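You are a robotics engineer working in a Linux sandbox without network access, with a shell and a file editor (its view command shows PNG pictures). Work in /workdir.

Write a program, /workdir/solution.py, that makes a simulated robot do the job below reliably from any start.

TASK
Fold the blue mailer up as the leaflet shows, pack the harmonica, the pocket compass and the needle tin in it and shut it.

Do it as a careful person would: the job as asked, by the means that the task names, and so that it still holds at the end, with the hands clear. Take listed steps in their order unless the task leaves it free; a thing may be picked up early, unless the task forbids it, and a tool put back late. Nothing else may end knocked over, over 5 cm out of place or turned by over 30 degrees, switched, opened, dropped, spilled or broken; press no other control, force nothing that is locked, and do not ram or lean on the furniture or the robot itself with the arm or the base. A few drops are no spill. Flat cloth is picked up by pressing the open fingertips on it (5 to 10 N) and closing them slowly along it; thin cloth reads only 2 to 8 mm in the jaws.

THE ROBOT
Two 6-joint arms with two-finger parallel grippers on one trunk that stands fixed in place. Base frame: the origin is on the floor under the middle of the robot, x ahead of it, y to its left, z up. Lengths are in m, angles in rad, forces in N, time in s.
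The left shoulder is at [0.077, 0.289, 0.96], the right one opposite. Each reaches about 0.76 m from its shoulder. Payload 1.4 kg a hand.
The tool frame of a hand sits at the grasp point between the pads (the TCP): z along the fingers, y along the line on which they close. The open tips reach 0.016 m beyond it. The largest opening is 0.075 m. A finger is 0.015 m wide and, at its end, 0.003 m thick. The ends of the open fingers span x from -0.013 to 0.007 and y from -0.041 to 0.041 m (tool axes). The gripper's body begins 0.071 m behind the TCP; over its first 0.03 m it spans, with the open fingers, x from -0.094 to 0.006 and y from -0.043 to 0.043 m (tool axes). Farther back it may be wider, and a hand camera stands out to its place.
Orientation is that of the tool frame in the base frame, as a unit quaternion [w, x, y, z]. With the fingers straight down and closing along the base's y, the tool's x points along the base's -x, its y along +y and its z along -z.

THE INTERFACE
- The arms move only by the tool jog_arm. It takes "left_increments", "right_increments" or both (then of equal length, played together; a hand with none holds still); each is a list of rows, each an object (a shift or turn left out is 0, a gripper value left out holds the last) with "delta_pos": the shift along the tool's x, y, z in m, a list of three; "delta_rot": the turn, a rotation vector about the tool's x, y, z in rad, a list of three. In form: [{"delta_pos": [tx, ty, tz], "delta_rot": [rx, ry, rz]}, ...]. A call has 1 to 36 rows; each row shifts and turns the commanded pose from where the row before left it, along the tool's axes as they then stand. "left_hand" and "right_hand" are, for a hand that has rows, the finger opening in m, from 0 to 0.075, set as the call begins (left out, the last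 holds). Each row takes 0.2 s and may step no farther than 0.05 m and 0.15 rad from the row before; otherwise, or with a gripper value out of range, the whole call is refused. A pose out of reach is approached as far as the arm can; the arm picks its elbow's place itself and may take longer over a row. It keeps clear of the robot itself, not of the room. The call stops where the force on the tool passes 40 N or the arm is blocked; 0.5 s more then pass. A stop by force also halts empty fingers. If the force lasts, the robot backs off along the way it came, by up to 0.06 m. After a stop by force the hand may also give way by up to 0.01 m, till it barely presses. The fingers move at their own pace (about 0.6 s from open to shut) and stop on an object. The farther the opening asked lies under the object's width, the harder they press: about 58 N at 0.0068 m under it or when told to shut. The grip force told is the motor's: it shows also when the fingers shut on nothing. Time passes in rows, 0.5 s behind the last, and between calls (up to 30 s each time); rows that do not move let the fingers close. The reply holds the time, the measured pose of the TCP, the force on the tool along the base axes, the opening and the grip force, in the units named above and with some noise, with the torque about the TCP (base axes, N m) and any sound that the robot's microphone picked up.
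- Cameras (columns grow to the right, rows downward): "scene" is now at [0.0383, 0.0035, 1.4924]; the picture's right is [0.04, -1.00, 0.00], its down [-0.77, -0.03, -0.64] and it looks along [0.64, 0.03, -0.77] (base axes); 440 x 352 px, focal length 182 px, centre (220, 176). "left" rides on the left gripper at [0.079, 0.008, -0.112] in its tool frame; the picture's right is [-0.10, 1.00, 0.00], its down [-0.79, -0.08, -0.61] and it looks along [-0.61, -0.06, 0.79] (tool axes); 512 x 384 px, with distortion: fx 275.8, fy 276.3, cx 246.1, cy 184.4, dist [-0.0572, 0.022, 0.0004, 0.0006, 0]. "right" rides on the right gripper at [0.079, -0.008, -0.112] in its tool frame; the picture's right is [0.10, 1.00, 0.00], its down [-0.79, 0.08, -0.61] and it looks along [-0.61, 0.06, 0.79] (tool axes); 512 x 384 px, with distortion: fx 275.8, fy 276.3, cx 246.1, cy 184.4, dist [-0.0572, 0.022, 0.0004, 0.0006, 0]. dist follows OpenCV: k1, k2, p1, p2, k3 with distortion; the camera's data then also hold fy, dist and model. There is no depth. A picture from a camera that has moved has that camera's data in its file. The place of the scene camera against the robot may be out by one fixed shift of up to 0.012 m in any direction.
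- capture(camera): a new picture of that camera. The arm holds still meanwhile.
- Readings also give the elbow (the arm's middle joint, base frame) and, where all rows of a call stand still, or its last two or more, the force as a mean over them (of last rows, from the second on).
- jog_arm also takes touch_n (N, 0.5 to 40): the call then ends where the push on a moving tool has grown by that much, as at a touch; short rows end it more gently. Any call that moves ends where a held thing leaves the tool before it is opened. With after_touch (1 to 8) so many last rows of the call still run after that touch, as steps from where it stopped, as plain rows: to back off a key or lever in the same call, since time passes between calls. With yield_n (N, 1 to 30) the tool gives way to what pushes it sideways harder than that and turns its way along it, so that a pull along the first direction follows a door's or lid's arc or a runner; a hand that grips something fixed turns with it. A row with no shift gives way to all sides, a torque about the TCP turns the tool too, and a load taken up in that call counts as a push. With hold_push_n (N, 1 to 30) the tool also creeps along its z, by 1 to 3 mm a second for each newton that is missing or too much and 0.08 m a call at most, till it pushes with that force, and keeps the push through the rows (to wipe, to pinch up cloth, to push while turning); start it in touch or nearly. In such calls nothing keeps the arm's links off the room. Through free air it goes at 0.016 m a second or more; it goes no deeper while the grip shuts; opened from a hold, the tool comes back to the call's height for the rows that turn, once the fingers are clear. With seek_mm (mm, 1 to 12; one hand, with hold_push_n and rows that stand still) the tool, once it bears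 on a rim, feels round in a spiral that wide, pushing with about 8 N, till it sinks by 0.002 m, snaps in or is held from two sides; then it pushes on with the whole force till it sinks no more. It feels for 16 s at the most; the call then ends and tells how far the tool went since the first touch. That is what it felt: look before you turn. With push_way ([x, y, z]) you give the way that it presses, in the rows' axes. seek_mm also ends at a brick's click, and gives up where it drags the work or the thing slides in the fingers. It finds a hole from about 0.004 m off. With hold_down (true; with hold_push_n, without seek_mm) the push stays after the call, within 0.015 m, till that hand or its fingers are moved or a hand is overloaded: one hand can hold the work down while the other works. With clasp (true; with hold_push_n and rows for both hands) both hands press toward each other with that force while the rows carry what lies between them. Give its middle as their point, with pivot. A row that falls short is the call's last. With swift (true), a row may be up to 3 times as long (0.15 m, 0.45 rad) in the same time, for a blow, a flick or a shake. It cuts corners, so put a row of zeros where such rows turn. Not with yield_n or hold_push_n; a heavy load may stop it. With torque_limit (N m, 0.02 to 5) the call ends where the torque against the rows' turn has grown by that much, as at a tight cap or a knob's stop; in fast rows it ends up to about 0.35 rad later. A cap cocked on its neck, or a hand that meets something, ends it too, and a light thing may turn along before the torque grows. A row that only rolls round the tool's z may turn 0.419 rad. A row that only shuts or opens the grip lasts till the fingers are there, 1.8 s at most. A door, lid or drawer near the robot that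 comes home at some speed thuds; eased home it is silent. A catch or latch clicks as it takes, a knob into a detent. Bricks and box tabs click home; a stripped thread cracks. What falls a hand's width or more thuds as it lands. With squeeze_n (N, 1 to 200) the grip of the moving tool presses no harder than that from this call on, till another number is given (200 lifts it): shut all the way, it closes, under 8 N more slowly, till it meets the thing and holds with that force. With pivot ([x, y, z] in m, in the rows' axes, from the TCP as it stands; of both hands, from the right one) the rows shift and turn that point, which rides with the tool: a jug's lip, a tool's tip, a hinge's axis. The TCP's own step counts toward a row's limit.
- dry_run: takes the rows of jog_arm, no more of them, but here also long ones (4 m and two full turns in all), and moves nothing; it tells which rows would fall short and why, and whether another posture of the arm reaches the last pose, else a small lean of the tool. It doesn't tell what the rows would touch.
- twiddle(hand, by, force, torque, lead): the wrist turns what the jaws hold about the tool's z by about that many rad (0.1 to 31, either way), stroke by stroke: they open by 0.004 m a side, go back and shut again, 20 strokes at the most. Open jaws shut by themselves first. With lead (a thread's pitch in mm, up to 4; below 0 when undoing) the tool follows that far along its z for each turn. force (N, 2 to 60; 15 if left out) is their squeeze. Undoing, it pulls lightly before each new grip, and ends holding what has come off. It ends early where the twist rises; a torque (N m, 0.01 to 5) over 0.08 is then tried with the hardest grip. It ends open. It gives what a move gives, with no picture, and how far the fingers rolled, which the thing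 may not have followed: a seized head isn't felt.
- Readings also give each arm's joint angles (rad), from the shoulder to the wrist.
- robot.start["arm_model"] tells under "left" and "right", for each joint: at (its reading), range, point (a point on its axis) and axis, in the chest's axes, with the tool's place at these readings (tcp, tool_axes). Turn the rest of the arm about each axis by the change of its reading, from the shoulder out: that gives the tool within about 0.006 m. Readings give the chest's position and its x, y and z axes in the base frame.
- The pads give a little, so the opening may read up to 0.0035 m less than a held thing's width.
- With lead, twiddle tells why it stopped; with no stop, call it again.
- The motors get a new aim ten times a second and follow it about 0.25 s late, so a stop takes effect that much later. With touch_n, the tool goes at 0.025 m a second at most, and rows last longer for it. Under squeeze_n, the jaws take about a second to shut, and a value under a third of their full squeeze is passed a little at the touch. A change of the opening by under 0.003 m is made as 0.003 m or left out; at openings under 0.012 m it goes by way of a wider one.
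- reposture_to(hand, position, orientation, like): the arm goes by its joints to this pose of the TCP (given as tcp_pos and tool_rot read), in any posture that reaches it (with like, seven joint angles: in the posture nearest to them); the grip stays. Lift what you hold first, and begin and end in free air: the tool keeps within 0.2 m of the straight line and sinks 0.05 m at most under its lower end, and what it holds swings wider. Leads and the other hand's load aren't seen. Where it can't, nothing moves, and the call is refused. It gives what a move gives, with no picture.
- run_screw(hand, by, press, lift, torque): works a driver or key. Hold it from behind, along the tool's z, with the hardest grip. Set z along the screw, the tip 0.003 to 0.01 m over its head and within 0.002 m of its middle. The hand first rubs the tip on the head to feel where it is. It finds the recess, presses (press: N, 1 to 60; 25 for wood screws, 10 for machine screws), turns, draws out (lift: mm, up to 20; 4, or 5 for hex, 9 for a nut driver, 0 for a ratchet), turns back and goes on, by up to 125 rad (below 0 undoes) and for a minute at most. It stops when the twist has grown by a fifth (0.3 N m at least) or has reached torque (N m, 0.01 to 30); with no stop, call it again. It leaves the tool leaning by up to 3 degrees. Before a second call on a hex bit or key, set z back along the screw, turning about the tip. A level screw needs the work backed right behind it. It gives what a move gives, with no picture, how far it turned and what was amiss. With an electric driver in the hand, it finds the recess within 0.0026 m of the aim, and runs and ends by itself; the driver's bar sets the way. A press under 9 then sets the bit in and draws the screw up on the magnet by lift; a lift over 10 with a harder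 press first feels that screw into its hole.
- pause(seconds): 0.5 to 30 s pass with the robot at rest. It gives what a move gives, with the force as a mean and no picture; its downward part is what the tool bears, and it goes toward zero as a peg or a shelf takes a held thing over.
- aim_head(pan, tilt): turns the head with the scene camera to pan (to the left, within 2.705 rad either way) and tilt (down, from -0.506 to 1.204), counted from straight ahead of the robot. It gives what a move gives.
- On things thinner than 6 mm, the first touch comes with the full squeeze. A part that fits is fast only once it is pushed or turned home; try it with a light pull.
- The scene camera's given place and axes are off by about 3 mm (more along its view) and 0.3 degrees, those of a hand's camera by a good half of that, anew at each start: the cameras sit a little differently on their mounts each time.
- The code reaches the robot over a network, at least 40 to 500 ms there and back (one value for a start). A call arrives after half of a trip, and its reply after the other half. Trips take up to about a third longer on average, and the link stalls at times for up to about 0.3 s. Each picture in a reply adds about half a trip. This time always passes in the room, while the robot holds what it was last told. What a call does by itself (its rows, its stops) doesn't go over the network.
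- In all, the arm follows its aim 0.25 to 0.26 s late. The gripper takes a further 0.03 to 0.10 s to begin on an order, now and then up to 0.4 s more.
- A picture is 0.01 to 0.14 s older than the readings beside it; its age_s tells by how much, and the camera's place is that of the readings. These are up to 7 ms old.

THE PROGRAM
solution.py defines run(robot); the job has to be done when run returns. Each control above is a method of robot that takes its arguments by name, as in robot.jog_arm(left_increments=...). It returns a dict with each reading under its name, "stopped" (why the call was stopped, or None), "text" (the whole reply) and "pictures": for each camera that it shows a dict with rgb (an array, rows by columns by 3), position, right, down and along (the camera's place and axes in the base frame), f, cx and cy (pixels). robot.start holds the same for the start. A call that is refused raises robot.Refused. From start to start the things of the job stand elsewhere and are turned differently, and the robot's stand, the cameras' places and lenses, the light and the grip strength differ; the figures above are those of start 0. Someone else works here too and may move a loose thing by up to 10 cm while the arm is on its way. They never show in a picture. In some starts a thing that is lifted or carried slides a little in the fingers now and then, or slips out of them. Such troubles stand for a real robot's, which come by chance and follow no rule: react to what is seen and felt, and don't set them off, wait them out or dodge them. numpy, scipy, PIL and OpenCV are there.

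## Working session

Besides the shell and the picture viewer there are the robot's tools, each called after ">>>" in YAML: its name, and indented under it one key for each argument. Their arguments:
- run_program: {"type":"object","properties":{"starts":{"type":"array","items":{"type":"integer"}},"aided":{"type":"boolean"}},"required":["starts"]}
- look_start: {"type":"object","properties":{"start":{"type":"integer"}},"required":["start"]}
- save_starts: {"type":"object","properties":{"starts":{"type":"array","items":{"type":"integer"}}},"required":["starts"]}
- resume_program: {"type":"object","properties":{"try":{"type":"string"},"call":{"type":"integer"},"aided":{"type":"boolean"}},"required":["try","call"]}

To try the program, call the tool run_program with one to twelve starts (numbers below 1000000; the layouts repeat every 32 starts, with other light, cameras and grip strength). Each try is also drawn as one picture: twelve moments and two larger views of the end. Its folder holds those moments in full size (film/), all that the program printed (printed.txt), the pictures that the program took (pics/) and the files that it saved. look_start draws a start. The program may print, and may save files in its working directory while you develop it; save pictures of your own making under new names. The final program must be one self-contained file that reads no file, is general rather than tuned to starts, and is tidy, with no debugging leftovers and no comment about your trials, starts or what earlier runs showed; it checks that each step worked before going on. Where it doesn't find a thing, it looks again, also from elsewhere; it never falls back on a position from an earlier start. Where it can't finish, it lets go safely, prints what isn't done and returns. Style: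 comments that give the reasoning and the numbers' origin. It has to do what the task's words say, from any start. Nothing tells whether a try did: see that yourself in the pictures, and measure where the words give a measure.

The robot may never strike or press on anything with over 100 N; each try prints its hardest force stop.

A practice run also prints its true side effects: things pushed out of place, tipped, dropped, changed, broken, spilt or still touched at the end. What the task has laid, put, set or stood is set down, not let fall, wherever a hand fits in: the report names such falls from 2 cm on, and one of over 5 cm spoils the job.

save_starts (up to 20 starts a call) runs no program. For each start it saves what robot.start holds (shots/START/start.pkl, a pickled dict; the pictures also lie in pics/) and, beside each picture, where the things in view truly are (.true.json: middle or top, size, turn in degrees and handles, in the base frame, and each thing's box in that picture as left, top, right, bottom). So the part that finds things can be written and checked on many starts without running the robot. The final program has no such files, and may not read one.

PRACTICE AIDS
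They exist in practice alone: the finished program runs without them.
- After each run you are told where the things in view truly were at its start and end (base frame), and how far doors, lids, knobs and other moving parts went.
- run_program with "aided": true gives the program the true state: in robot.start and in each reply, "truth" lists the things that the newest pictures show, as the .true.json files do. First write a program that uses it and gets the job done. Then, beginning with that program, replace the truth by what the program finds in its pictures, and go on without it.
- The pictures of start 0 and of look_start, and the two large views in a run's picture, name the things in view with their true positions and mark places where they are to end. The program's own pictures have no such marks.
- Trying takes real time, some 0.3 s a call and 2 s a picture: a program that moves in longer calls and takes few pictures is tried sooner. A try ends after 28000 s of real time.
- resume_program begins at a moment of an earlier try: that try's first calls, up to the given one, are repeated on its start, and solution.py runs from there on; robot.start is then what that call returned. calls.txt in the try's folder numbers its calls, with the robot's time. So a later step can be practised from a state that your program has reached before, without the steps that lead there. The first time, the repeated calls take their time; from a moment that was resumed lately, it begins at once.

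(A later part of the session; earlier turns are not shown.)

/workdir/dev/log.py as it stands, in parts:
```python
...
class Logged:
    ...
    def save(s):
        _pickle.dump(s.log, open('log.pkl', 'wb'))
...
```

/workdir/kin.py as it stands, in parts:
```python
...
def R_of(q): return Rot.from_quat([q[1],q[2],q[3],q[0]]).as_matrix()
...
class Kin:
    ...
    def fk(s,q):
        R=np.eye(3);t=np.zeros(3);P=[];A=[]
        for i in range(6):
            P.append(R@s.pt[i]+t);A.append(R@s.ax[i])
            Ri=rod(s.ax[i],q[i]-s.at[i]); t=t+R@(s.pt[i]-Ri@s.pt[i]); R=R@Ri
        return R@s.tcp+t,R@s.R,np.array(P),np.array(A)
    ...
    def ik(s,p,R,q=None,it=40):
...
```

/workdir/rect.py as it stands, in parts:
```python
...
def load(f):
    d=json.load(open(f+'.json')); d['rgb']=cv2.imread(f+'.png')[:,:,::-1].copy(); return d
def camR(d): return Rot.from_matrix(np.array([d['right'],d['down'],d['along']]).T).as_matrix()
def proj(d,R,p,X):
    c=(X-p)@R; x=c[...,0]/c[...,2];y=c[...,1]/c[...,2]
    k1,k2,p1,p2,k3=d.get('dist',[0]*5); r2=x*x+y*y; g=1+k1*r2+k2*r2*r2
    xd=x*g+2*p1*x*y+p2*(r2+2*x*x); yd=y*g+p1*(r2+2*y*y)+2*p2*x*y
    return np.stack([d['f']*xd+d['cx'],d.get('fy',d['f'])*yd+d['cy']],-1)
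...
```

View /workdir/v/a.png

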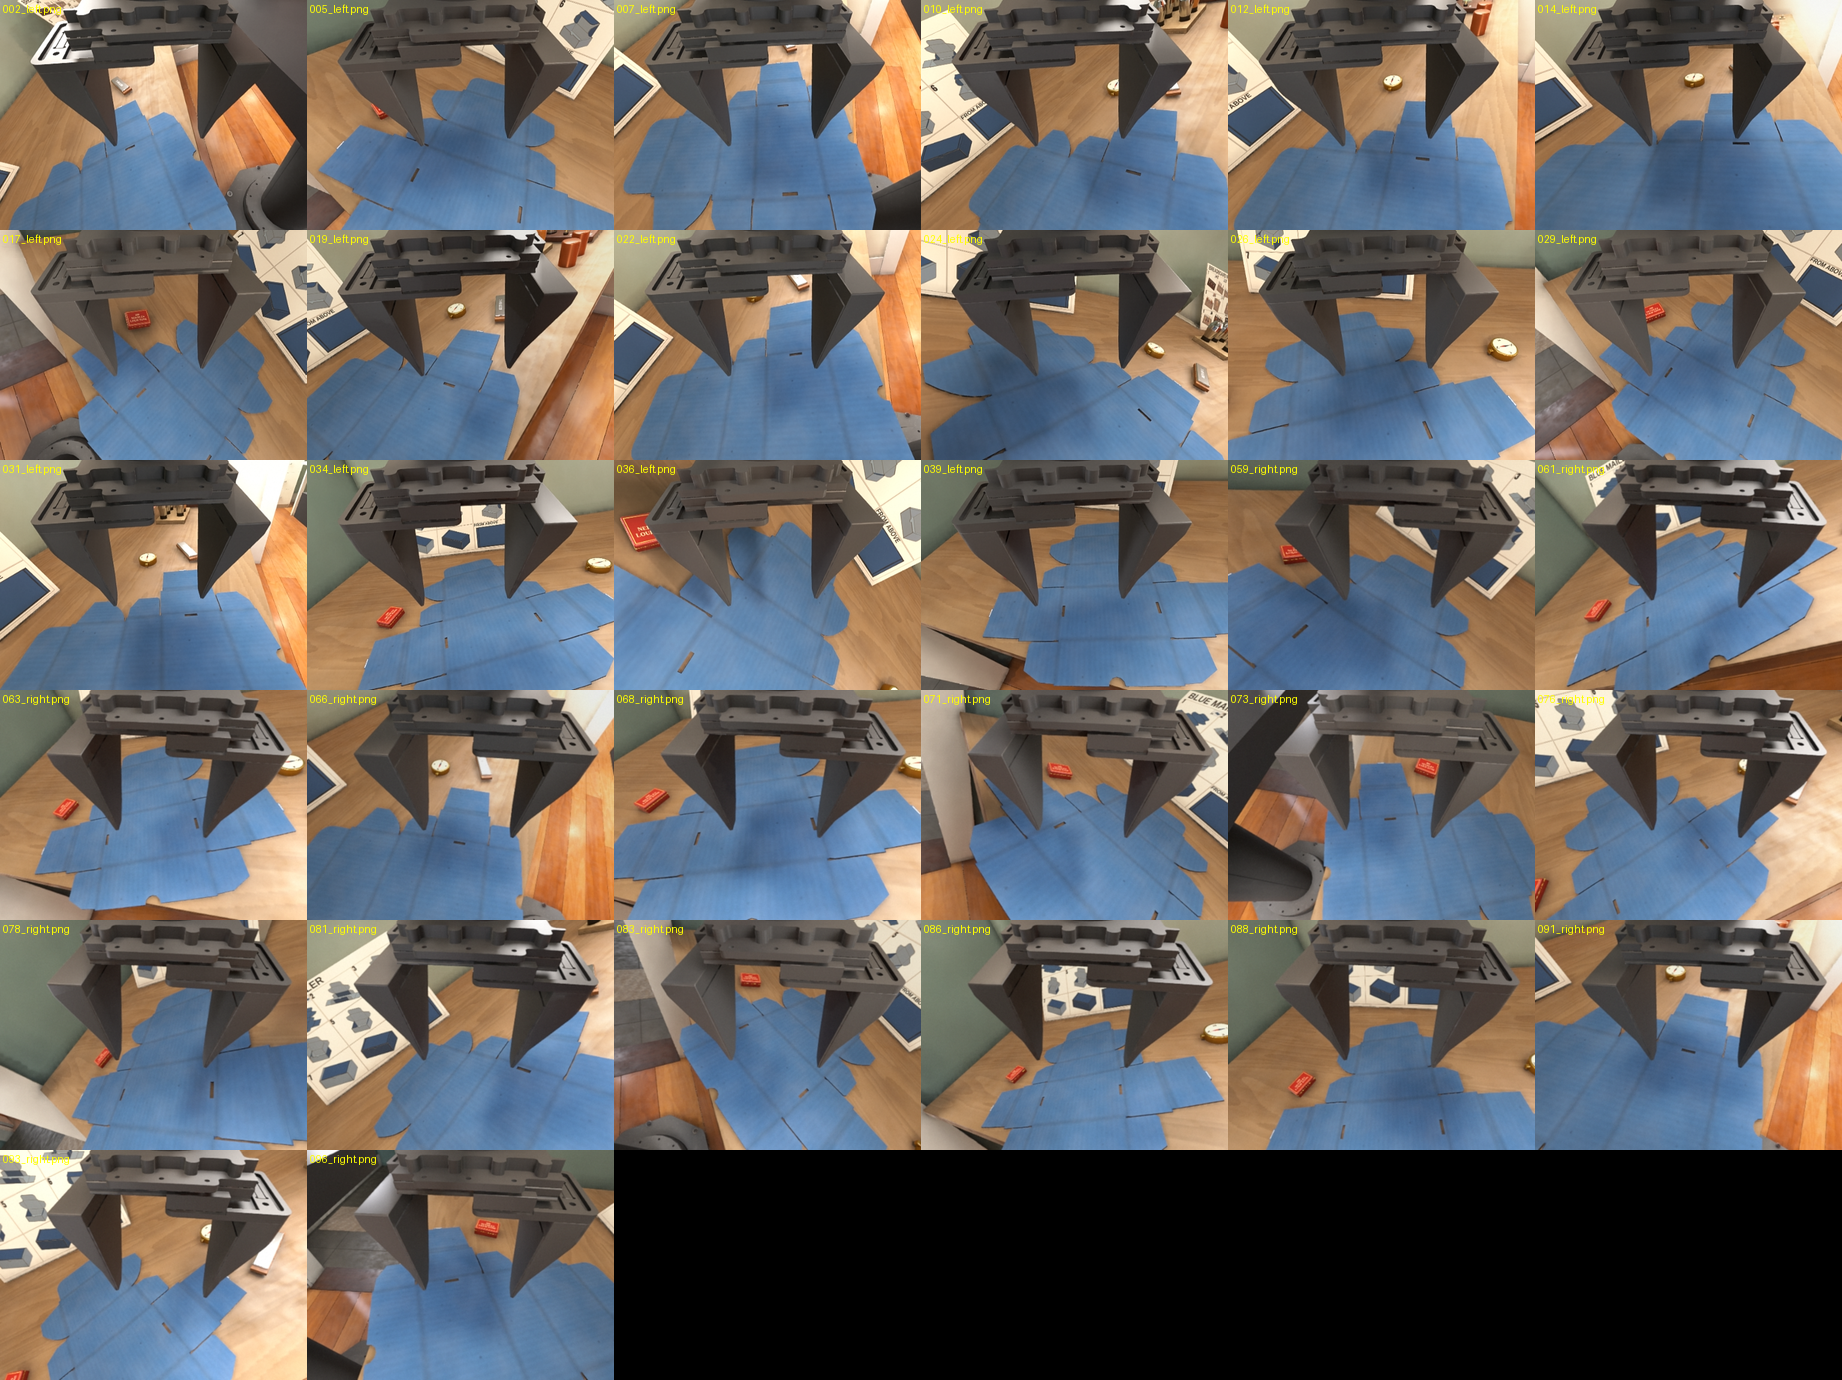

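```bash
cd /workdir; cat > flat1.py <<'E'
import pickle,glob,numpy as np,cv2
from rect import *
from kin import *
from scipy.ndimage import map_coordinates
np.set_printoptions(precision=3,suppress=True,linewidth=200)
half=[(-114.3,10),(-114.3,85),(-113,85),(-113,107),(-96,130),(-57.5,130),(-54.5,127),None,(-51.5,133),(-51.5,151.3),(-48.5,151.3),(-47,219.6),(-9,219.6),None,(9,219.6),(47,219.6),(48.5,151.3),(51.5,151.3),(51.5,133),None,
 (54.5,127),(57.5,130),(96,130),(113,107),None,(123,100),(134,113),(148,124),(163,131),(190,131),(208,80),(214,80),(214,75),(251,75),(261,72),(268,65),(271,55),(271,0)]
def samples():
    P=[];N=[];I=[]
    for sg in(1,-1):
        for i,(a,b) in enumerate(zip(half[:-1],half[1:])):
            if a is None or b is None: continue
            a=np.array(a,float);b=np.array(b,float);L=np.linalg.norm(b-a)
            if L<8: continue
            t=(b-a)/L;n=np.array([-t[1],t[0]])
            for s in np.linspace(3,L-3,max(1,int(L/4))):
                P.append((a+t*s)*[1,sg]);N.append(n*[1,sg]);I.append(i)
    return np.array(P)/1000,np.array(N),np.array(I)
P,N,I=samples()
def blue(rgb):
    f=rgb.astype(np.float32)
    return (f[...,2]-f[...,0])/(f[...,2]+f[...,0]+20)
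def world(P,pose,z=0.743):
    x,y,a=pose;return np.stack([x+np.cos(a)*P[...,0]-np.sin(a)*P[...,1],y+np.sin(a)*P[...,0]+np.cos(a)*P[...,1],0*P[...,0]+z],-1)
def fit(d,pose):
    R0=camR(d);p0=np.array(d['position']);x=np.zeros(6)
    b=blue(d['rgb']);X=world(P,pose);X2=world(P+N*0.001,pose)
    def pr(x,X): return proj(d,Rot.from_rotvec(x[3:]).as_matrix()@R0,p0+x[:3],X)
    for rad in[20,12,8,4,3,3]:
        u=pr(x,X);T=world(P+N[:,::-1]*[1,-1]*0.001,pose);t=pr(x,T)-u;t/=np.linalg.norm(t,axis=1)[:,None]
        n=t[:,::-1]*[1,-1];o=pr(x,X2)-u;n*=np.sign((n*o).sum(1))[:,None]
        s=np.arange(-rad-3,rad+3.1,0.5);q=u[:,None]+s[None,:,None]*n[:,None]
        v=map_coordinates(b,[q[...,1],q[...,0]],order=1,cval=np.nan)
        ins=v[:,:-12];out=v[:,12:];g=v[:,4:-8]-v[:,8:-4]
        g=np.where((ins>0.15)&(out<-0.12),g,0);g=np.nan_to_num(g)
        k=g.argmax(1);ok=(g.max(1)>0.15)&(((X-p0)@R0)[:,2]>0.03)&(np.abs(u-[256,192])<[256,192]).all(1)
        w=np.where(np.abs(np.arange(g.shape[1])[None]-k[:,None])<=3,np.maximum(g,0),0)
        off=(w*s[6:-6]).sum(1)/(w.sum(1)+1e-9)
        tg=u+off[:,None]*n
        for it in range(6):
            r=((pr(x,X)-tg)*n).sum(1)[ok]
            J=np.stack([((pr(x+e*1e-5,X)-pr(x,X))*n).sum(1)[ok]/1e-5 for e in np.eye(6)],1)
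            W=1/(1+(r/(rad/4))**2)
            H=J.T@(J*W[:,None])+np.diag([1e4]*3+[300]*3)
            x=x-np.linalg.solve(H,J.T@(W*r)+np.diag([1e4]*3+[300]*3)@x)
    r=((pr(x,X)-tg)*n).sum(1)
    return x,ok,-r/np.abs((o*n).sum(1)),r,H
if __name__=='__main__':
    fs=sorted(glob.glob('runs/006_start0/pics/*.png'))[3:]
    pose=(0.397,0.024,np.radians(15));res=[];X=[]
    for f in fs:
        d=load(f[:-4]);x,ok,mm,r,H=fit(d,pose)
        R=camR(d);X.append(x)
        print(f[-12:],ok.sum(),round(np.median(np.abs(r[ok])),2),x[:3]*1000,np.degrees(x[3:]),'cam axes',np.degrees(R.T@x[3:]),np.sqrt(np.diag(np.linalg.inv(H)))[:3]*1000)
        res.append(np.where(ok,mm,np.nan))
    res=np.array(res)
    for i in sorted(set(I)):
        print(half[i],half[i+1],np.round(np.nanmedian(res[:,I==i].reshape(len(fs)*2,-1),0),1))
    pickle.dump(X,open('v/x.pkl','wb'))
E
python3 flat1.py 2>&1 | grep -v Warn
```

```text
002_left.png 155 0.32 [ -4.146   9.626 -10.594] [-0.656  1.218  1.258] cam axes [-0.317  0.056 -1.842] [1.756 1.696 2.507]
005_left.png 202 0.53 [ 4.053 -2.621  0.389] [0.371 1.461 1.424] cam axes [ 0.894  1.816 -0.452] [0.672 0.964 0.48 ]
007_left.png 182 0.29 [-0.043 10.819 -3.468] [-1.006  1.881  1.749] cam axes [-0.387 -0.624 -2.659] [0.717 0.804 0.436]
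010_left.png 154 0.48 [-1.292 10.367 -3.487] [-1.256  1.314  1.114] cam axes [ 0.284 -0.469 -2.06 ] [1.647 1.409 1.308]
012_left.png 162 0.44 [-0.036  3.998 -2.527] [-0.448  1.578  1.299] cam axes [ 0.498 -0.351 -2.002] [2.007 1.491 0.865]
014_left.png 116 0.44 [ 5.416  9.728 -2.619] [-0.645  2.59  -0.503] cam axes [ 0.263 -2.016 -1.802] [1.957 1.313 0.757]
017_left.png 181 0.6 [ 1.702 -3.227  1.706] [-0.158  1.13   1.083] cam axes [ 0.493  1.295 -0.746] [1.127 1.298 0.901]
019_left.png 158 0.34 [-1.738 10.57  -7.067] [-0.96   1.068  1.161] cam axes [ 0.185 -0.193 -1.827] [1.126 1.436 2.276]
022_left.png 150 0.28 [-1.019  4.338 -4.576] [-0.53   1.724  1.346] cam axes [ 0.255 -0.637 -2.143] [1.864 1.473 1.066]
024_left.png 185 0.47 [-2.243  6.043 -0.207] [-0.89   1.619  0.479] cam axes [ 0.893 -0.172 -1.678] [0.508 0.747 0.494]
026_left.png 177 0.66 [2.319 1.294 0.5  ] [-0.804  1.084  1.561] cam axes [ 1.014  0.486 -1.73 ] [0.53  1.14  0.448]
029_left.png 200 0.53 [ 2.204 -0.486 -1.184] [0.097 1.228 1.428] cam axes [ 0.762  1.571 -0.714] [1.057 1.388 0.565]
031_left.png 160 0.43 [-0.952  5.325 -3.417] [-0.333  2.012  1.355] cam axes [ 0.351 -0.152 -2.418] [2.134 1.212 0.795]
034_left.png 228 0.33 [ 0.892  8.244 -1.545] [-0.807  1.508  0.984] cam axes [ 1.724  0.215 -0.935] [0.352 1.099 0.397]
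036_left.png 123 0.73 [-0.443  5.615  1.694] [-1.137  0.859  0.93 ] cam axes [ 0.765  0.242 -1.501] [0.794 0.888 1.108]
039_left.png 257 0.42 [ 2.617  1.356 -0.896] [-0.58   1.314  1.665] cam axes [ 1.596  0.83  -1.264] [0.398 1.049 0.398]
59_right.png 140 0.49 [ 3.14  -0.179 -1.104] [-1.319  1.626 -2.955] cam axes [ 2.872 -1.598  1.521] [1.107 2.204 0.664]
61_right.png 258 0.41 [6.195 4.515 1.544] [-2.409  3.303 -2.795] cam axes [ 1.957 -4.53   0.422] [0.314 0.883 0.45 ]
63_right.png 248 0.42 [7.078 3.089 5.048] [-2.009  2.9   -2.885] cam axes [ 2.495 -3.34   1.84 ] [0.447 1.034 0.471]
66_right.png 155 0.4 [17.466 -2.918 -3.416] [-2.23   2.188 -3.238] cam axes [-1.04  -4.289  0.877] [2.818 1.708 1.664]
68_right.png 154 0.35 [7.666 1.164 0.852] [-2.158  2.656 -3.395] cam axes [ 2.578 -3.773  1.537] [0.381 0.773 0.308]
71_right.png 185 0.48 [ 2.915 -2.858 -4.976] [-1.551  1.401 -2.991] cam axes [ 2.959 -1.429  1.587] [0.594 1.032 0.689]
73_right.png 142 0.28 [2.221 0.324 2.443] [-2.633  1.461 -2.683] cam axes [2.689 0.395 2.98 ] [1.208 1.47  0.793]
76_right.png 202 0.51 [ 6.767  6.319 -0.878] [-2.457  2.277 -2.748] cam axes [ 0.962 -4.207  0.388] [0.62  1.179 0.662]
78_right.png 160 0.26 [4.248 2.968 3.594] [-1.135  4.189 -2.182] cam axes [ 2.219 -2.331  3.638] [0.44  0.591 0.771]
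81_right.png 160 0.4 [10.904  2.529 -3.532] [-1.573  2.756 -2.747] cam axes [ 0.098 -4.186 -0.292] [0.555 1.488 0.75 ]
83_right.png 193 0.36 [-0.513 -0.196 -2.303] [-1.77   1.108 -3.177] cam axes [ 2.758 -1.477  2.161] [0.73  1.117 0.605]
86_right.png 252 0.39 [-0.274  6.009  6.978] [-1.853  3.894 -2.751] cam axes [ 3.051 -3.63   1.918] [0.521 0.744 0.723]
88_right.png 179 0.46 [3.931 5.849 5.055] [-2.22   2.861 -3.181] cam axes [ 2.725 -3.642  1.595] [0.927 2.59  0.709]
91_right.png 119 0.23 [17.235 -6.224 -3.92 ] [-2.094  2.36  -3.143] cam axes [-0.523 -4.379  0.619] [2.337 1.486 1.67 ]
93_right.png 188 0.5 [6.935 8.313 3.259] [-1.825  3.177 -3.191] cam axes [ 1.307 -4.481  1.346] [0.811 0.995 0.993]
96_right.png 93 0.27 [-0.794 -3.976 -0.028] [-2.336  2.448 -3.233] cam axes [ 2.587 -0.185  3.895] [2.186 1.679 1.66 ]
(-114.3, 10) (-114.3, 85) [-0. -0.  0. -0. -0. -0.  0.  0.  0.  0.  0.  0.  0.  0.  0.  0.  0. -0.]
(-113, 85) (-113, 107) [-0.8 -1.  -1.2 -1.4 -1.7]
(-113, 107) (-96, 130) [-1.4 -1.4 -1.1 -0.8 -0.3  0.3  0.7]
(-96, 130) (-57.5, 130) [0.4 0.3 0.4 0.5 0.4 0.4 0.6 0.7 0.8]
(-51.5, 133) (-51.5, 151.3) [1.6 1.6 1.6 1.5]
(-48.5, 151.3) (-47, 219.6) [ 0.8  0.5  0.4  0.4  0.3  0.2  0.1  0.1  0.  -0.1 -0.3 -0.3 -0.4 -0.4 -0.4 -0.4 -0.5]
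(-47, 219.6) (-9, 219.6) [-0.8 -0.6 -0.5 -0.6 -0.5 -0.5 -0.4 -0.3 -0. ]
(9, 219.6) (47, 219.6) [-0.  -0.1 -0.3 -0.1 -0.  -0.1 -0.  -0.  -0.4]
(47, 219.6) (48.5, 151.3) [-1.4 -1.  -0.9 -0.7 -0.6 -0.5 -0.4 -0.3 -0.3 -0.1 -0.  -0.  -0.   0.   0.  -0.   0.1]
(51.5, 151.3) (51.5, 133) [1.2 1.3 1.3 1.4]
(57.5, 130) (96, 130) [1.7 1.8 1.8 1.8 1.8 1.9 1.9 1.9 1.9]
(96, 130) (113, 107) [ 1.1  0.8  0.5  0.1 -0.2 -0.8 -1.2]
(123, 100) (134, 113) [-0.9 -0.7 -0.8 -0.8]
(134, 113) (148, 124) [-0.7 -0.6 -0.6 -0.4]
(148, 124) (163, 131) [-0.   0.6  1.   0.9]
(163, 131) (190, 131) [ 0.1  0.3  0.2  0.1  0.1 -0.2]
(190, 131) (208, 80) [-0.7 -0.4 -0.5 -0.4 -0.4 -0.3 -0.4 -0.5 -0.5 -0.4 -0.5 -0.6 -0.8]
(214, 75) (251, 75) [-1.8 -2.  -1.9 -1.9 -1.8 -1.8 -1.8 -1.8 -2. ]
(251, 75) (261, 72) [-1.9 -1.4]
(261, 72) (268, 65) [-1.1 -0.8]
(268, 65) (271, 55) [-0.3  0.2]
(271, 55) (271, 0) [0.3 0.7 0.8 0.7 0.7 0.6 0.5 0.7 0.7 0.8 0.4 0.4 0.4]
```

```bash
cd /workdir; python3 - <<'E'
from PIL import Image
def c(f,box,s=5):
    m=Image.open(f).rotate(180).crop(box); return m.resize((m.width*s,m.height*s),Image.BICUBIC)
ims=[c('runs/006_start0/pics/061_right.png',(200,270,380,384)),c('runs/006_start0/pics/061_right.png',(40,230,220,344)),c('runs/006_start0/pics/036_left.png',(0,130,180,244)),c('runs/006_start0/pics/024_left.png',(0,170,180,284))]
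W=Image.new('RGB',(1800,1140))
for i,m in enumerate(ims): W.paste(m,(i%2*900,i//2*570))
W.save('v/a.png')
E
```

```text
(no output)
```

View /workdir/v/a.png

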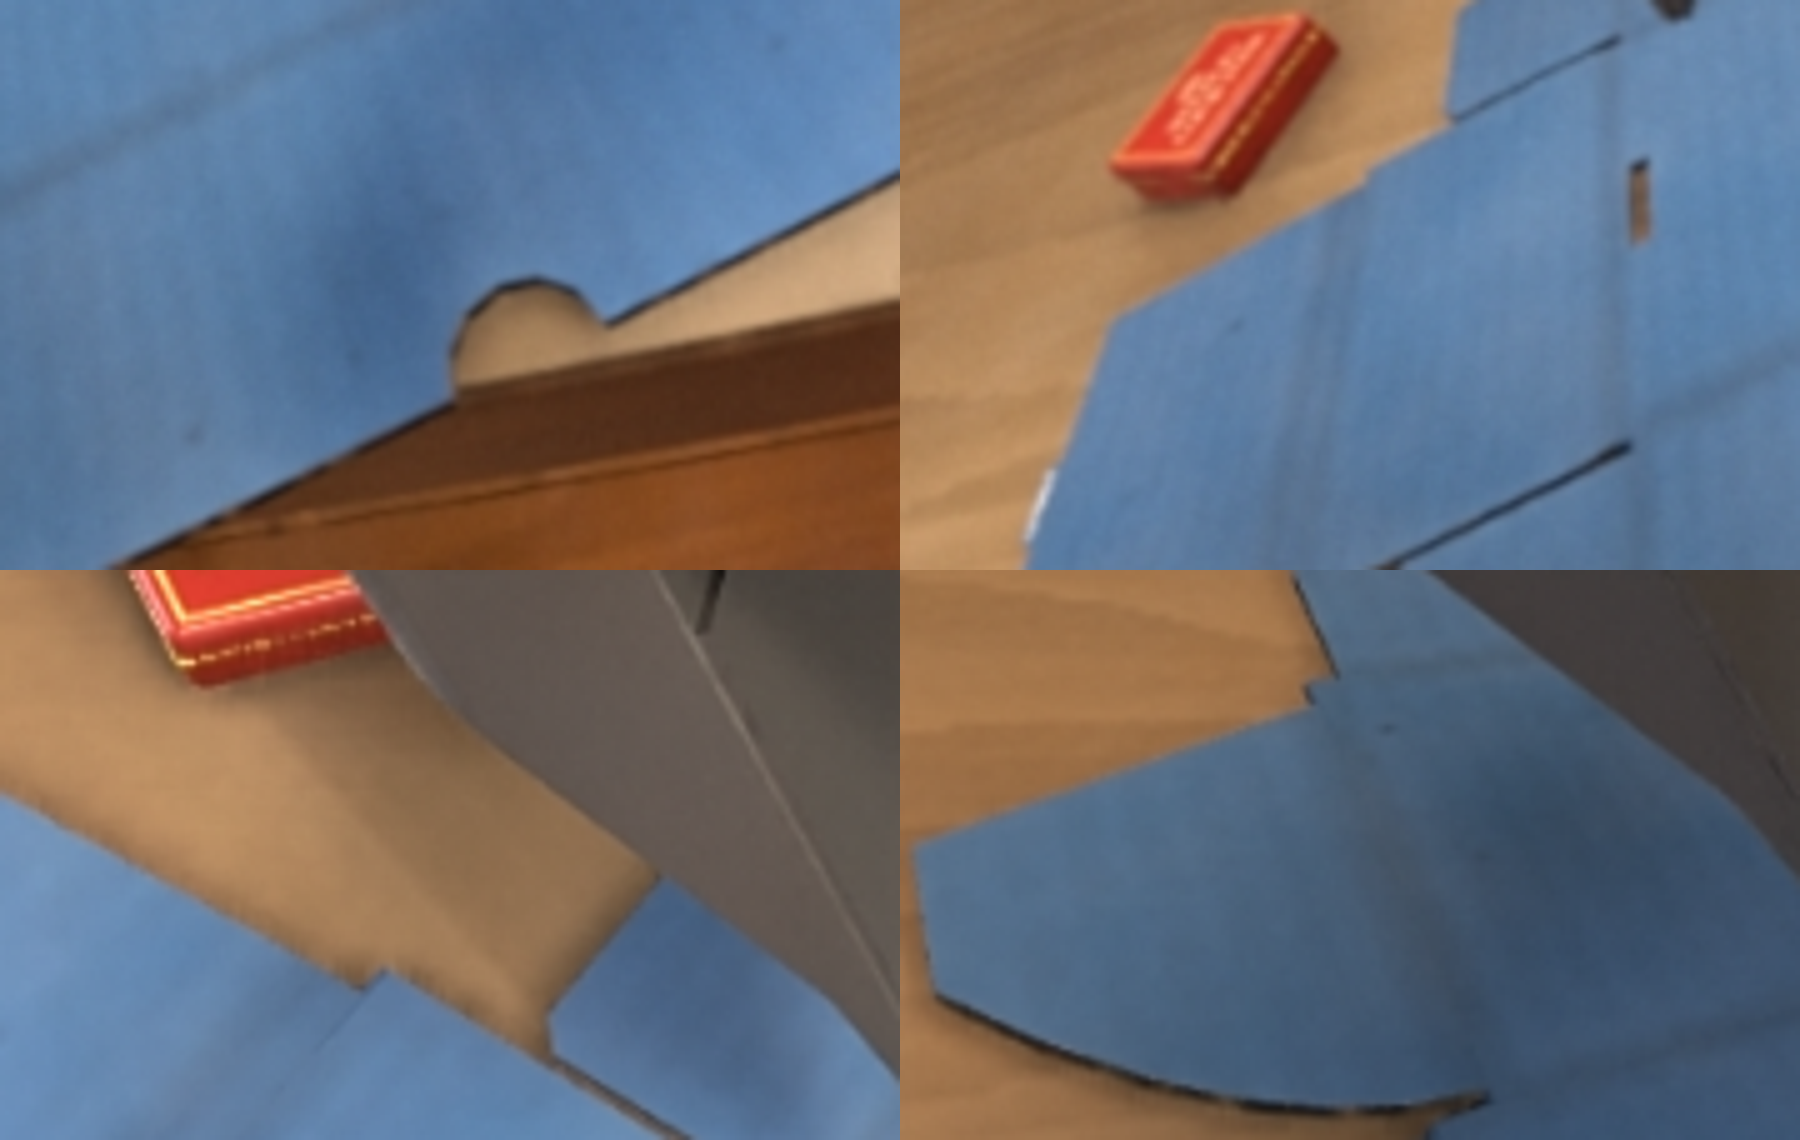

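```bash
cd /workdir; cat > flat2.py <<'E'
import pickle,glob,numpy as np,cv2,sys
from rect import *
from kin import *
from scipy.ndimage import map_coordinates
from scipy.optimize import least_squares
np.set_printoptions(precision=2,suppress=True,linewidth=200)
V0=np.array([(-114.3,11),(-114.3,85),(-112.6,85),(-112.3,107),(-97,131),(-57.5,131),(52.8,135),(52.8,151.3),(48.5,151.3),(46.3,219.6),(9,219.6),
 (123.6,99.5),(134.5,112.5),(148,123.8),(163,131.3),(190,131),(207.5,80),(214,73.2),(251,73.2),(260.5,70.5),(267.5,64.2),(271,55),(271,0),(11,79.2),(11,84),(-11,84),(-11,79.2)],float)
E=[(0,1,0),(2,3,1),(3,4,1),(4,5,1),(7,6,1),(9,8,1),(10,9,1),(11,12,0),(12,13,0),(13,14,0),(14,15,0),(15,16,0),(17,18,0),(18,19,0),(19,20,0),(20,21,0),(21,22,0),(23,24,0),(24,25,0),(25,26,0),(26,23,0)]
S=[]
for i,(a,b,m) in enumerate(E):
    L=np.linalg.norm(V0[a]-V0[b])
    for su in((1,-1) if m else (1,)):
        for sv in(1,-1):
            for s in (np.linspace(3,L-3,int(L/4)) if L>8 else [L/2]): S.append((a,b,s/L,su,sv,i))
S=np.array(S);A=S[:,0].astype(int);B=S[:,1].astype(int);SG=S[:,3:5]
def pts(V):
    t=V[B]-V[A];t/=np.linalg.norm(t,axis=1)[:,None]
    return (V[A]+(V[B]-V[A])*S[:,2:3])*SG/1000,t[:,::-1]*[-1,1]*SG
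def blue(rgb):
    f=rgb.astype(np.float32)
    return (f[...,2]-f[...,0])/(f[...,2]+f[...,0]+20)
def world(P,pose,z):
    x,y,a=pose;return np.stack([x+np.cos(a)*P[...,0]-np.sin(a)*P[...,1],y+np.sin(a)*P[...,0]+np.cos(a)*P[...,1],0*P[...,0]+z],-1)
def measure(d,R,p,pose,V,rad):
    P,N=pts(V)
    facing=((p-world(P,pose,.7415))*(world(P+N,pose,0)-world(P,pose,0))).sum(1)>0
    z=np.where(facing,0.7402,0.7428)
    b=blue(d['rgb']);X=world(P,pose,z)
    u=proj(d,R,p,X);t=proj(d,R,p,world(P+N[:,::-1]*[1,-1]*0.001,pose,z))-u;t/=np.linalg.norm(t,axis=1)[:,None]
    n=t[:,::-1]*[1,-1];o=proj(d,R,p,world(P+N*0.001,pose,z))-u;n*=np.sign((n*o).sum(1))[:,None]
    s=np.arange(-rad-3,rad+3.1,0.5);q=u[:,None]+s[None,:,None]*n[:,None]
    v=map_coordinates(b,[q[...,1],q[...,0]],order=1,cval=np.nan)
    ins=v[:,:-12];out=v[:,12:];g=v[:,4:-8]-v[:,8:-4]
    g=np.nan_to_num(np.where((ins>0.12)&(out<-0.1),g,0))
    k=g.argmax(1);ok=(g.max(1)>0.15)&(((X-p)@R)[:,2]>0.03)&(np.abs(u-[256,192])<[256,192]).all(1)
    w=np.where(np.abs(np.arange(g.shape[1])[None]-k[:,None])<=3,np.maximum(g,0),0)
    off=(w*s[6:-6]).sum(1)/(w.sum(1)+1e-9)
    return ok,z[ok],(u+off[:,None]*n)[ok],n[ok]
if __name__=='__main__':
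    fs=sorted(glob.glob('runs/006_start0/pics/*.png'))[3:]
    D=[load(f[:-4]) for f in fs];X=np.array(pickle.load(open('v/x.pkl','rb')))
    pose=(0.397,0.024,np.radians(15));V=V0.copy()
    cam=lambda d,x:(Rot.from_rotvec(x[3:]).as_matrix()@camR(d),np.array(d['position'])+x[:3])
    from scipy.sparse import lil_matrix
    for it in range(3):
        M=[measure(d,*cam(d,x),pose,V,3) for d,x in zip(D,X)]
        def res(w):
            Vn=w[:V0.size].reshape(-1,2);P,N=pts(Vn);out=[]
            for d,x,(ok,z,tg,n) in zip(D,w[V0.size:].reshape(-1,6),M):
                out.append(((proj(d,*cam(d,x),world(P[ok],pose,z))-tg)*n).sum(1))
            wt=np.full(V0.shape,0.7);wt[0,0]=wt[1,0]=wt[9,1]=wt[10,1]=30;wt[22,0]=5
            return np.r_[np.concatenate(out),((Vn-V0)*wt).ravel()]
        w=np.r_[V.ravel(),X.ravel()];nr=len(res(w));sp=lil_matrix((nr,len(w)));sp[:,:V0.size]=1;k=0
        for i,m in enumerate(M): sp[k:k+len(m[1]),V0.size+6*i:V0.size+6*i+6]=1;k+=len(m[1])
        from scipy.optimize._numdiff import approx_derivative
        for j in range(4):
            r=res(w);J=approx_derivative(res,w,sparsity=sp,method='2-point').toarray();W=1/(1+(r/0.6)**2);W[k:]=1
            H=J.T@(J*W[:,None]);w=w-np.linalg.solve(H,J.T@(W*r))
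        V=w[:V0.size].reshape(-1,2);X=w[V0.size:].reshape(-1,6);print(np.median(np.abs(r)))
    print(np.round(V,1).tolist())
    pickle.dump((X,[H[V0.size+6*i:V0.size+6*i+6,V0.size+6*i:V0.size+6*i+6] for i in range(len(D))]),open('v/x2.pkl','wb'))
E
python3 flat2.py
cat > cal1.py <<'E'
import pickle,glob,numpy as np
from rect import *
from kin import *
from scipy.optimize import least_squares
np.set_printoptions(precision=2,suppress=True,linewidth=200)
log=pickle.load(open('runs/006_start0/log.pkl','rb'));st=log[0][2]
X,H=pickle.load(open('v/x2.pkl','rb'))
caps=[];last=None
for n,k,r in log[1:]:
    if n=='jog_arm': last=r
    if n=='note': qc=r['qc']
    if n=='capture': caps.append((k['camera'],last,r,qc))
print(caps[0][2].keys())
for h in('left','right'):
    K=Kin(st,h);C=[]
    for (hh,r,c,qc),x,Hh in zip(caps,X,H):
        if hh!=h: continue
        d=c['pictures'][h];R=camR(d);p=d['position']
        q=np.array(r[h+'_joint angles'])[[0,1,3,4,5,6]]
        # camera in tool
        Rt=R_of(r[h+'_tool_rot']);pt=np.array(r[h+'_tcp_pos'])
        C.append((q,R,p,x,Hh,qc,Rt.T@(p-pt),Rt.T@R))
    pc=np.array([c[6] for c in C]);print(h,'cam in tool',pc.mean(0)*1000,pc.std(0)*1000, np.degrees(np.std([Rot.from_matrix(C[0][7].T@c[7]).as_rotvec() for c in C],0)))
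    pc=pc.mean(0);Rc=Rot.from_matrix(np.mean([c[7] for c in C],0)).as_matrix()
    for name in['off','off+grav','off+back','all']:
      def res(w,raw=False):
        out=[];e_=[]
        for q,R,p,x,Hh,qc,_,_ in C:
            pt,Rt,P,A=K.fk(q);q,_=K.ik(p-R@Rc.T@pc,R@Rc.T,q);pt,Rt,P,A=K.fk(q)
            com=pt+Rt@[-0.044,0,-0.11]
            tau=np.array([A[i]@np.cross(com-P[i],[0,0,-1.]) for i in range(6)])
            dq=w[:6].copy()
            if 'grav' in name or name=='all': dq=dq+w[12:18]*tau*10
            if 'back' in name or name=='all': dq=dq+w[18:24]*np.sign(q-qc)
            p2,R2,_,_=K.fk(q+np.radians(dq))
            pp=p2+R2@(pc+w[6:9]/1000);RR=R2@Rot.from_rotvec(np.radians(w[9:12])).as_matrix()@Rc
            e=np.r_[pp-p,Rot.from_matrix(RR@R.T).as_rotvec()]-x
            Cv=np.linalg.inv(Hh)*1.0+np.diag([0.0003**2]*3+[0.001**2]*3)
            out.append(np.linalg.cholesky(np.linalg.inv(Cv)).T@e)
            e_.append(np.r_[(e[:3]+np.cross(e[3:],pt-p))*1000,np.degrees(e[3:]),(p2-pt)*1000])
        if raw: return np.array(e_)
        return np.r_[np.concatenate(out),w[:6]/3,w[6:9]/2,w[9:12]/0.3,w[12:]/1]
      s=least_squares(res,np.zeros(24));e=res(s.x,True)
      print(name,'cost',s.cost,'\n  ',s.x[:6],s.x[6:12],s.x[12:18],s.x[18:],'\n   rms',np.sqrt((e**2).mean(0)))
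    print(e)
E
python3 cal1.py
```

```text
0.13829984516687324
0.07052385582393467
0.056543901395804466
[[-114.3, 11.0], [-114.3, 85.0], [-112.5, 85.0], [-111.0, 107.7], [-96.7, 132.5], [-57.5, 132.4], [52.8, 135.0], [52.7, 151.3], [48.8, 151.3], [45.7, 219.6], [9.0, 219.6], [124.7, 98.6], [135.3, 111.5], [148.6, 123.2], [160.7, 131.3], [189.0, 130.8], [206.9, 79.8], [214.0, 72.4], [250.9, 72.4], [259.8, 69.9], [266.8, 63.9], [271.3, 54.5], [271.1, -0.0], [11.1, 79.1], [11.1, 85.0], [-10.5, 84.6], [-10.5, 79.2]]
dict_keys(['stopped', 'text', 'taken', 'truth', 'pictures'])
left cam in tool [  78.79    8.52 -113.07] [0.58 1.69 0.65] [0.38 0.55 0.5 ]
off cost 253.98495624393755 
   [-1.22  0.21  0.35  0.51 -1.63  0.34] [ 0.87 -1.2  -0.39  0.04 -0.04  0.06] [0. 0. 0. 0. 0. 0.] [0. 0. 0. 0. 0. 0.] 
   rms [0.85 1.28 0.69 0.22 0.22 0.24 0.88 6.05 3.29]
off+grav cost 223.31088794266233 
   [-1.25  0.65 -0.09  0.65 -1.73  0.29] [ 1.22 -1.16  0.69 -0.05 -0.12  0.06] [ 0.   -0.1   0.06  0.95  0.18 -0.02] [0. 0. 0. 0. 0. 0.] 
   rms [0.87 1.25 0.65 0.2  0.17 0.25 0.92 6.02 2.42]
off+back cost 149.44287225200435 
   [-1.15  0.35  0.29  0.47 -1.62  0.41] [ 0.8  -1.27 -1.2   0.01 -0.11  0.06] [ 0. -0. -0. -0.  0. -0.] [0.12 0.06 0.01 0.09 0.06 0.12] 
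   rms [0.84 1.35 0.53 0.16 0.2  0.11 1.22 5.86 4.06]
all cost 137.8972597869043 
   [-1.15  0.51 -1.07  0.52 -1.67  0.42] [ 0.67 -1.18 -0.43 -0.06 -0.13  0.05] [ 0.   -0.06  0.51  0.25 -0.02 -0.  ] [0.11 0.06 0.06 0.13 0.08 0.13] 
   rms [0.87 1.31 0.53 0.15 0.18 0.12 1.27 5.85 3.48]
[[-0.76 -3.07  0.08  0.22 -0.03  0.09 -1.06  6.37 -5.53]
 [-0.41  0.13 -0.49 -0.22  0.12  0.12 -1.22  4.33 -1.24]
 [-1.23 -0.94  0.61  0.07  0.1  -0.14 -1.7   5.91 -3.69]
 [-0.12  0.4   0.24  0.1  -0.01 -0.03  1.04  7.04 -4.55]
 [ 1.1   1.35  0.21 -0.14  0.11 -0.06  0.66  6.93 -3.71]
 [ 0.64  1.88  0.28 -0.   -0.01  0.3  -1.09  8.11 -4.52]
 [-0.07 -0.7  -1.13  0.17 -0.16  0.05 -0.74  2.71 -0.83]
 [ 0.78 -2.55  0.29 -0.29 -0.24  0.07  1.27  5.94 -3.59]
 [ 0.83  0.66  0.82  0.13  0.16  0.03 -0.79  7.08 -4.75]
 [-0.79 -0.18 -0.31 -0.01 -0.27  0.11 -2.99  5.31 -2.68]
 [-1.48  1.12 -0.61  0.18  0.09  0.01  0.72  6.18 -2.01]
 [ 0.49 -0.18  0.06 -0.28 -0.01  0.07 -0.44  3.72 -1.15]
 [-0.77 -0.45  0.03  0.05  0.01 -0.18 -1.46  7.45 -4.72]
 [ 1.11 -1.24  0.1   0.07  0.15 -0.07 -0.28  5.06 -4.22]
 [-1.25 -0.09 -1.07 -0.09 -0.48 -0.11 -1.77  4.67  0.76]
 [ 0.69  1.15  0.08  0.02  0.15 -0.07  0.07  3.82 -2.04]]
right cam in tool [  79.53   -7.95 -112.56] [0.84 1.16 0.81] [0.37 0.48 0.52]
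off cost 702.7526273018109 
   [-1.13  1.58 -1.67  3.07  0.12  1.81] [-2.98  1.44 -0.32 -0.07  0.2  -0.04] [0. 0. 0. 0. 0. 0.] [0. 0. 0. 0. 0. 0.] 
   rms [2.02 2.24 1.52 0.43 0.28 0.22 1.64 9.56 4.57]
off+grav cost 434.5731589722865 
   [-1.14  2.99 -1.4   3.38  0.21  1.74] [-1.65  0.98  1.03 -0.34 -0.03 -0.03] [-0.   -0.27 -0.4   1.63 -0.34 -0.01] [0. 0. 0. 0. 0. 0.] 
   rms [1.37 1.86 1.07 0.37 0.25 0.24 2.18 9.4  3.77]
off+back cost 364.73249436933264 
   [-1.12  2.01 -2.27  3.49  0.2   1.76] [-1.81  1.38 -0.71 -0.27  0.08 -0.04] [-0.  0.  0.  0. -0.  0.] [ 0.15  0.02 -0.2   0.1   0.05  0.21] 
   rms [1.3  2.08 1.01 0.32 0.23 0.17 2.6  9.37 5.08]
all cost 266.26971343040765 
   [-1.09  3.14 -2.17  3.5   0.24  1.75] [-1.33  0.89 -0.22 -0.38 -0.07 -0.02] [ 0.   -0.24 -0.18  1.12 -0.86  0.  ] [ 0.15 -0.01 -0.06  0.13  0.12  0.2 ] 
   rms [1.01 1.81 0.91 0.34 0.18 0.16 2.65 9.09 4.8 ]
[[ -1.65  -1.48   0.04  -0.12  -0.28  -0.39   2.45 -12.39  -4.49]
 [  0.24   2.28   0.13  -0.21   0.04  -0.14   1.75  -6.83  -7.81]
 [  0.06   0.97  -1.2    0.27   0.02   0.04   2.02  -5.53  -2.7 ]
 [ -1.53  -1.56  -1.51   0.68  -0.16   0.09   4.74  -9.05  -4.46]
 [ -0.75   0.8   -0.64   0.05  -0.01   0.03   1.74  -9.54  -4.87]
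 [ -1.22   2.24   0.93  -0.33  -0.22  -0.28   4.05 -10.43  -5.12]
 [ -1.69  -0.88  -0.54  -0.1    0.     0.09   1.77 -10.33  -2.8 ]
 [ -0.51  -1.42  -0.29   0.26  -0.09  -0.     0.83  -7.69  -3.8 ]
 [  0.01  -1.05  -2.09   0.46  -0.46  -0.02   0.73  -5.91  -3.  ]
 [  0.61  -0.96  -0.19  -0.31  -0.13  -0.23   4.82  -8.83  -9.29]
 [ -0.77   2.9   -0.05  -0.21  -0.11  -0.01   2.81  -8.5   -2.55]
 [  1.28   0.13   1.48  -0.19   0.24   0.03  -0.22  -6.16  -4.15]
 [ -0.22  -1.73  -0.8    0.38  -0.23   0.21   1.73  -9.79  -3.9 ]
 [ -1.69   0.88   0.24   0.66  -0.13   0.12   3.94  -9.64  -4.72]
 [ -0.03  -4.36  -0.65   0.19  -0.07  -0.17   1.13  -8.42  -3.65]
 [ -0.72   0.22   0.35  -0.19  -0.12   0.08   1.43 -12.73  -4.28]]
```

```bash
cd /workdir; cat > dev/a_base.py <<'E'
import numpy as np
import cv2
from scipy.ndimage import map_coordinates
from scipy.spatial.transform import Rotation

MM = 0.001
DEG = np.pi / 180
UP = np.array([0.0, 0.0, 1.0])
DOWN = np.diag([-1.0, 1.0, -1.0])
HANDS = ('left', 'right')


class Trouble(Exception):
    """A step has failed in a way that the program can't mend."""


def turn(axis, angle):
    """Rotation matrix about a unit axis (Rodrigues)."""
    x, y, z = axis
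    k = np.array([[0, -z, y], [z, 0, -x], [-y, x, 0]])
    return np.eye(3) + np.sin(angle) * k + (1 - np.cos(angle)) * k @ k


def rot_x(deg):
    return turn((1, 0, 0), deg * DEG)


def rot_y(deg):
    return turn((0, 1, 0), deg * DEG)


def rot_z(deg):
    return turn((0, 0, 1), deg * DEG)


def rot_of(vec):
    angle = np.linalg.norm(vec)
    return turn(vec / angle, angle) if angle > 1e-12 else np.eye(3)


def vec_of(rot):
    return cv2.Rodrigues(np.ascontiguousarray(rot))[0].ravel() if np.trace(rot) < 2.9999 else \
        np.array([rot[2, 1] - rot[1, 2], rot[0, 2] - rot[2, 0], rot[1, 0] - rot[0, 1]]) / 2


def rot_of_quat(q):
    return Rotation.from_quat([q[1], q[2], q[3], q[0]]).as_matrix()


def unit(v):
    v = np.asarray(v, float)
    return v / np.linalg.norm(v, axis=-1, keepdims=True)


def wrap(angle):
    return (angle + np.pi) % (2 * np.pi) - np.pi


def cross_rows(a, b):
    return a[..., [1, 2, 0]] * b[..., [2, 0, 1]] - a[..., [2, 0, 1]] * b[..., [1, 2, 0]]


class Chain:
    """Kinematics of one arm from robot.start['arm_model']."""
    MOVING = [0, 1, 3, 4, 5, 6]   # the third of the seven listed joints has no range

    def __init__(self, start, hand):
        model = start['arm_model'][hand]
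        chest = np.array(start['chest position'])
        self.at = np.array(model['at'])[self.MOVING]
        self.low, self.high = np.array(model['range'])[self.MOVING].T
        self.point = np.array(model['point'])[self.MOVING] + chest
        self.axis = unit(np.array(model['axis'])[self.MOVING])
        self.tcp = np.array(model['tcp']) + chest
        self.rot = Rotation.from_matrix(np.array(model['tool_axes']).T).as_matrix()

    def links(self, q):
        rot, shift, points, axes = np.eye(3), np.zeros(3), [], []
        for point, axis, angle in zip(self.point, self.axis, q - self.at):
            points.append(rot @ point + shift)
            axes.append(rot @ axis)
            step = turn(axis, angle)
            shift = shift + rot @ (point - step @ point)
            rot = rot @ step
        return rot @ self.tcp + shift, rot @ self.rot, np.array(points), np.array(axes)

    def pose(self, q):
        return self.links(q)[:2]

    def jacobian(self, q, at=None):
        pos, _, points, axes = self.links(q)
        return np.vstack([cross_rows(axes, (pos if at is None else at) - points).T, axes.T])

    def solve(self, pos, rot, q, margin=0.0, rounds=40):
        """Joint angles for a pose, from q on, and the miss in m (a turn counts 0.2 m a rad)."""
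        for _ in range(rounds):
            p, r, points, axes = self.links(q)
            miss = np.r_[pos - p, 0.2 * vec_of(rot @ r.T)]
            if np.linalg.norm(miss) < 5e-5:
                break
            jac = np.vstack([cross_rows(axes, p - points).T, 0.2 * axes.T])
            step = np.linalg.solve(jac.T @ jac + 5e-5 * np.eye(6), jac.T @ miss)
            step *= min(1.0, 0.4 / np.abs(step).max())
            q = np.clip(q + step, self.low + margin, self.high - margin)
        return q, np.linalg.norm(miss)
E
cat > kp.py <<'E'
import pickle,sys
exec(open('dev/a_base.py').read())
np.set_printoptions(precision=2,suppress=True,linewidth=200)
log=pickle.load(open('runs/006_start0/log.pkl','rb'));st=log[0][2]
T=[];D=[]
for n,k,r in log[1:]:
    if n=='jog_arm': last=r
    if n=='note':
        h=r['h'];K=Chain(st,h);q=np.array(last[h+'_joint angles'])[K.MOVING]
        T.append(K.jacobian(q).T@np.r_[last[h+'_ft_force'],last[h+'_wrist_torque']]);D.append(q-r['qc'])
T=np.array(T);D=np.array(D)
for j in range(6): print(j,np.polyfit(D[:,j],T[:,j],1),np.corrcoef(D[:,j],T[:,j])[0,1])
E
python3 kp.py
```

```text
0 [ 4.47 -0.02] 0.0703154186852727
1 [-6.96  0.07] -0.45797277706301165
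2 [36.2  -0.07] 0.8621983587248662
3 [-14.24   0.03] -0.6627967366123021
4 [-0.68 -0.  ] -0.1255691697674162
5 [ 0.32 -0.  ] 0.14450362522951687
```

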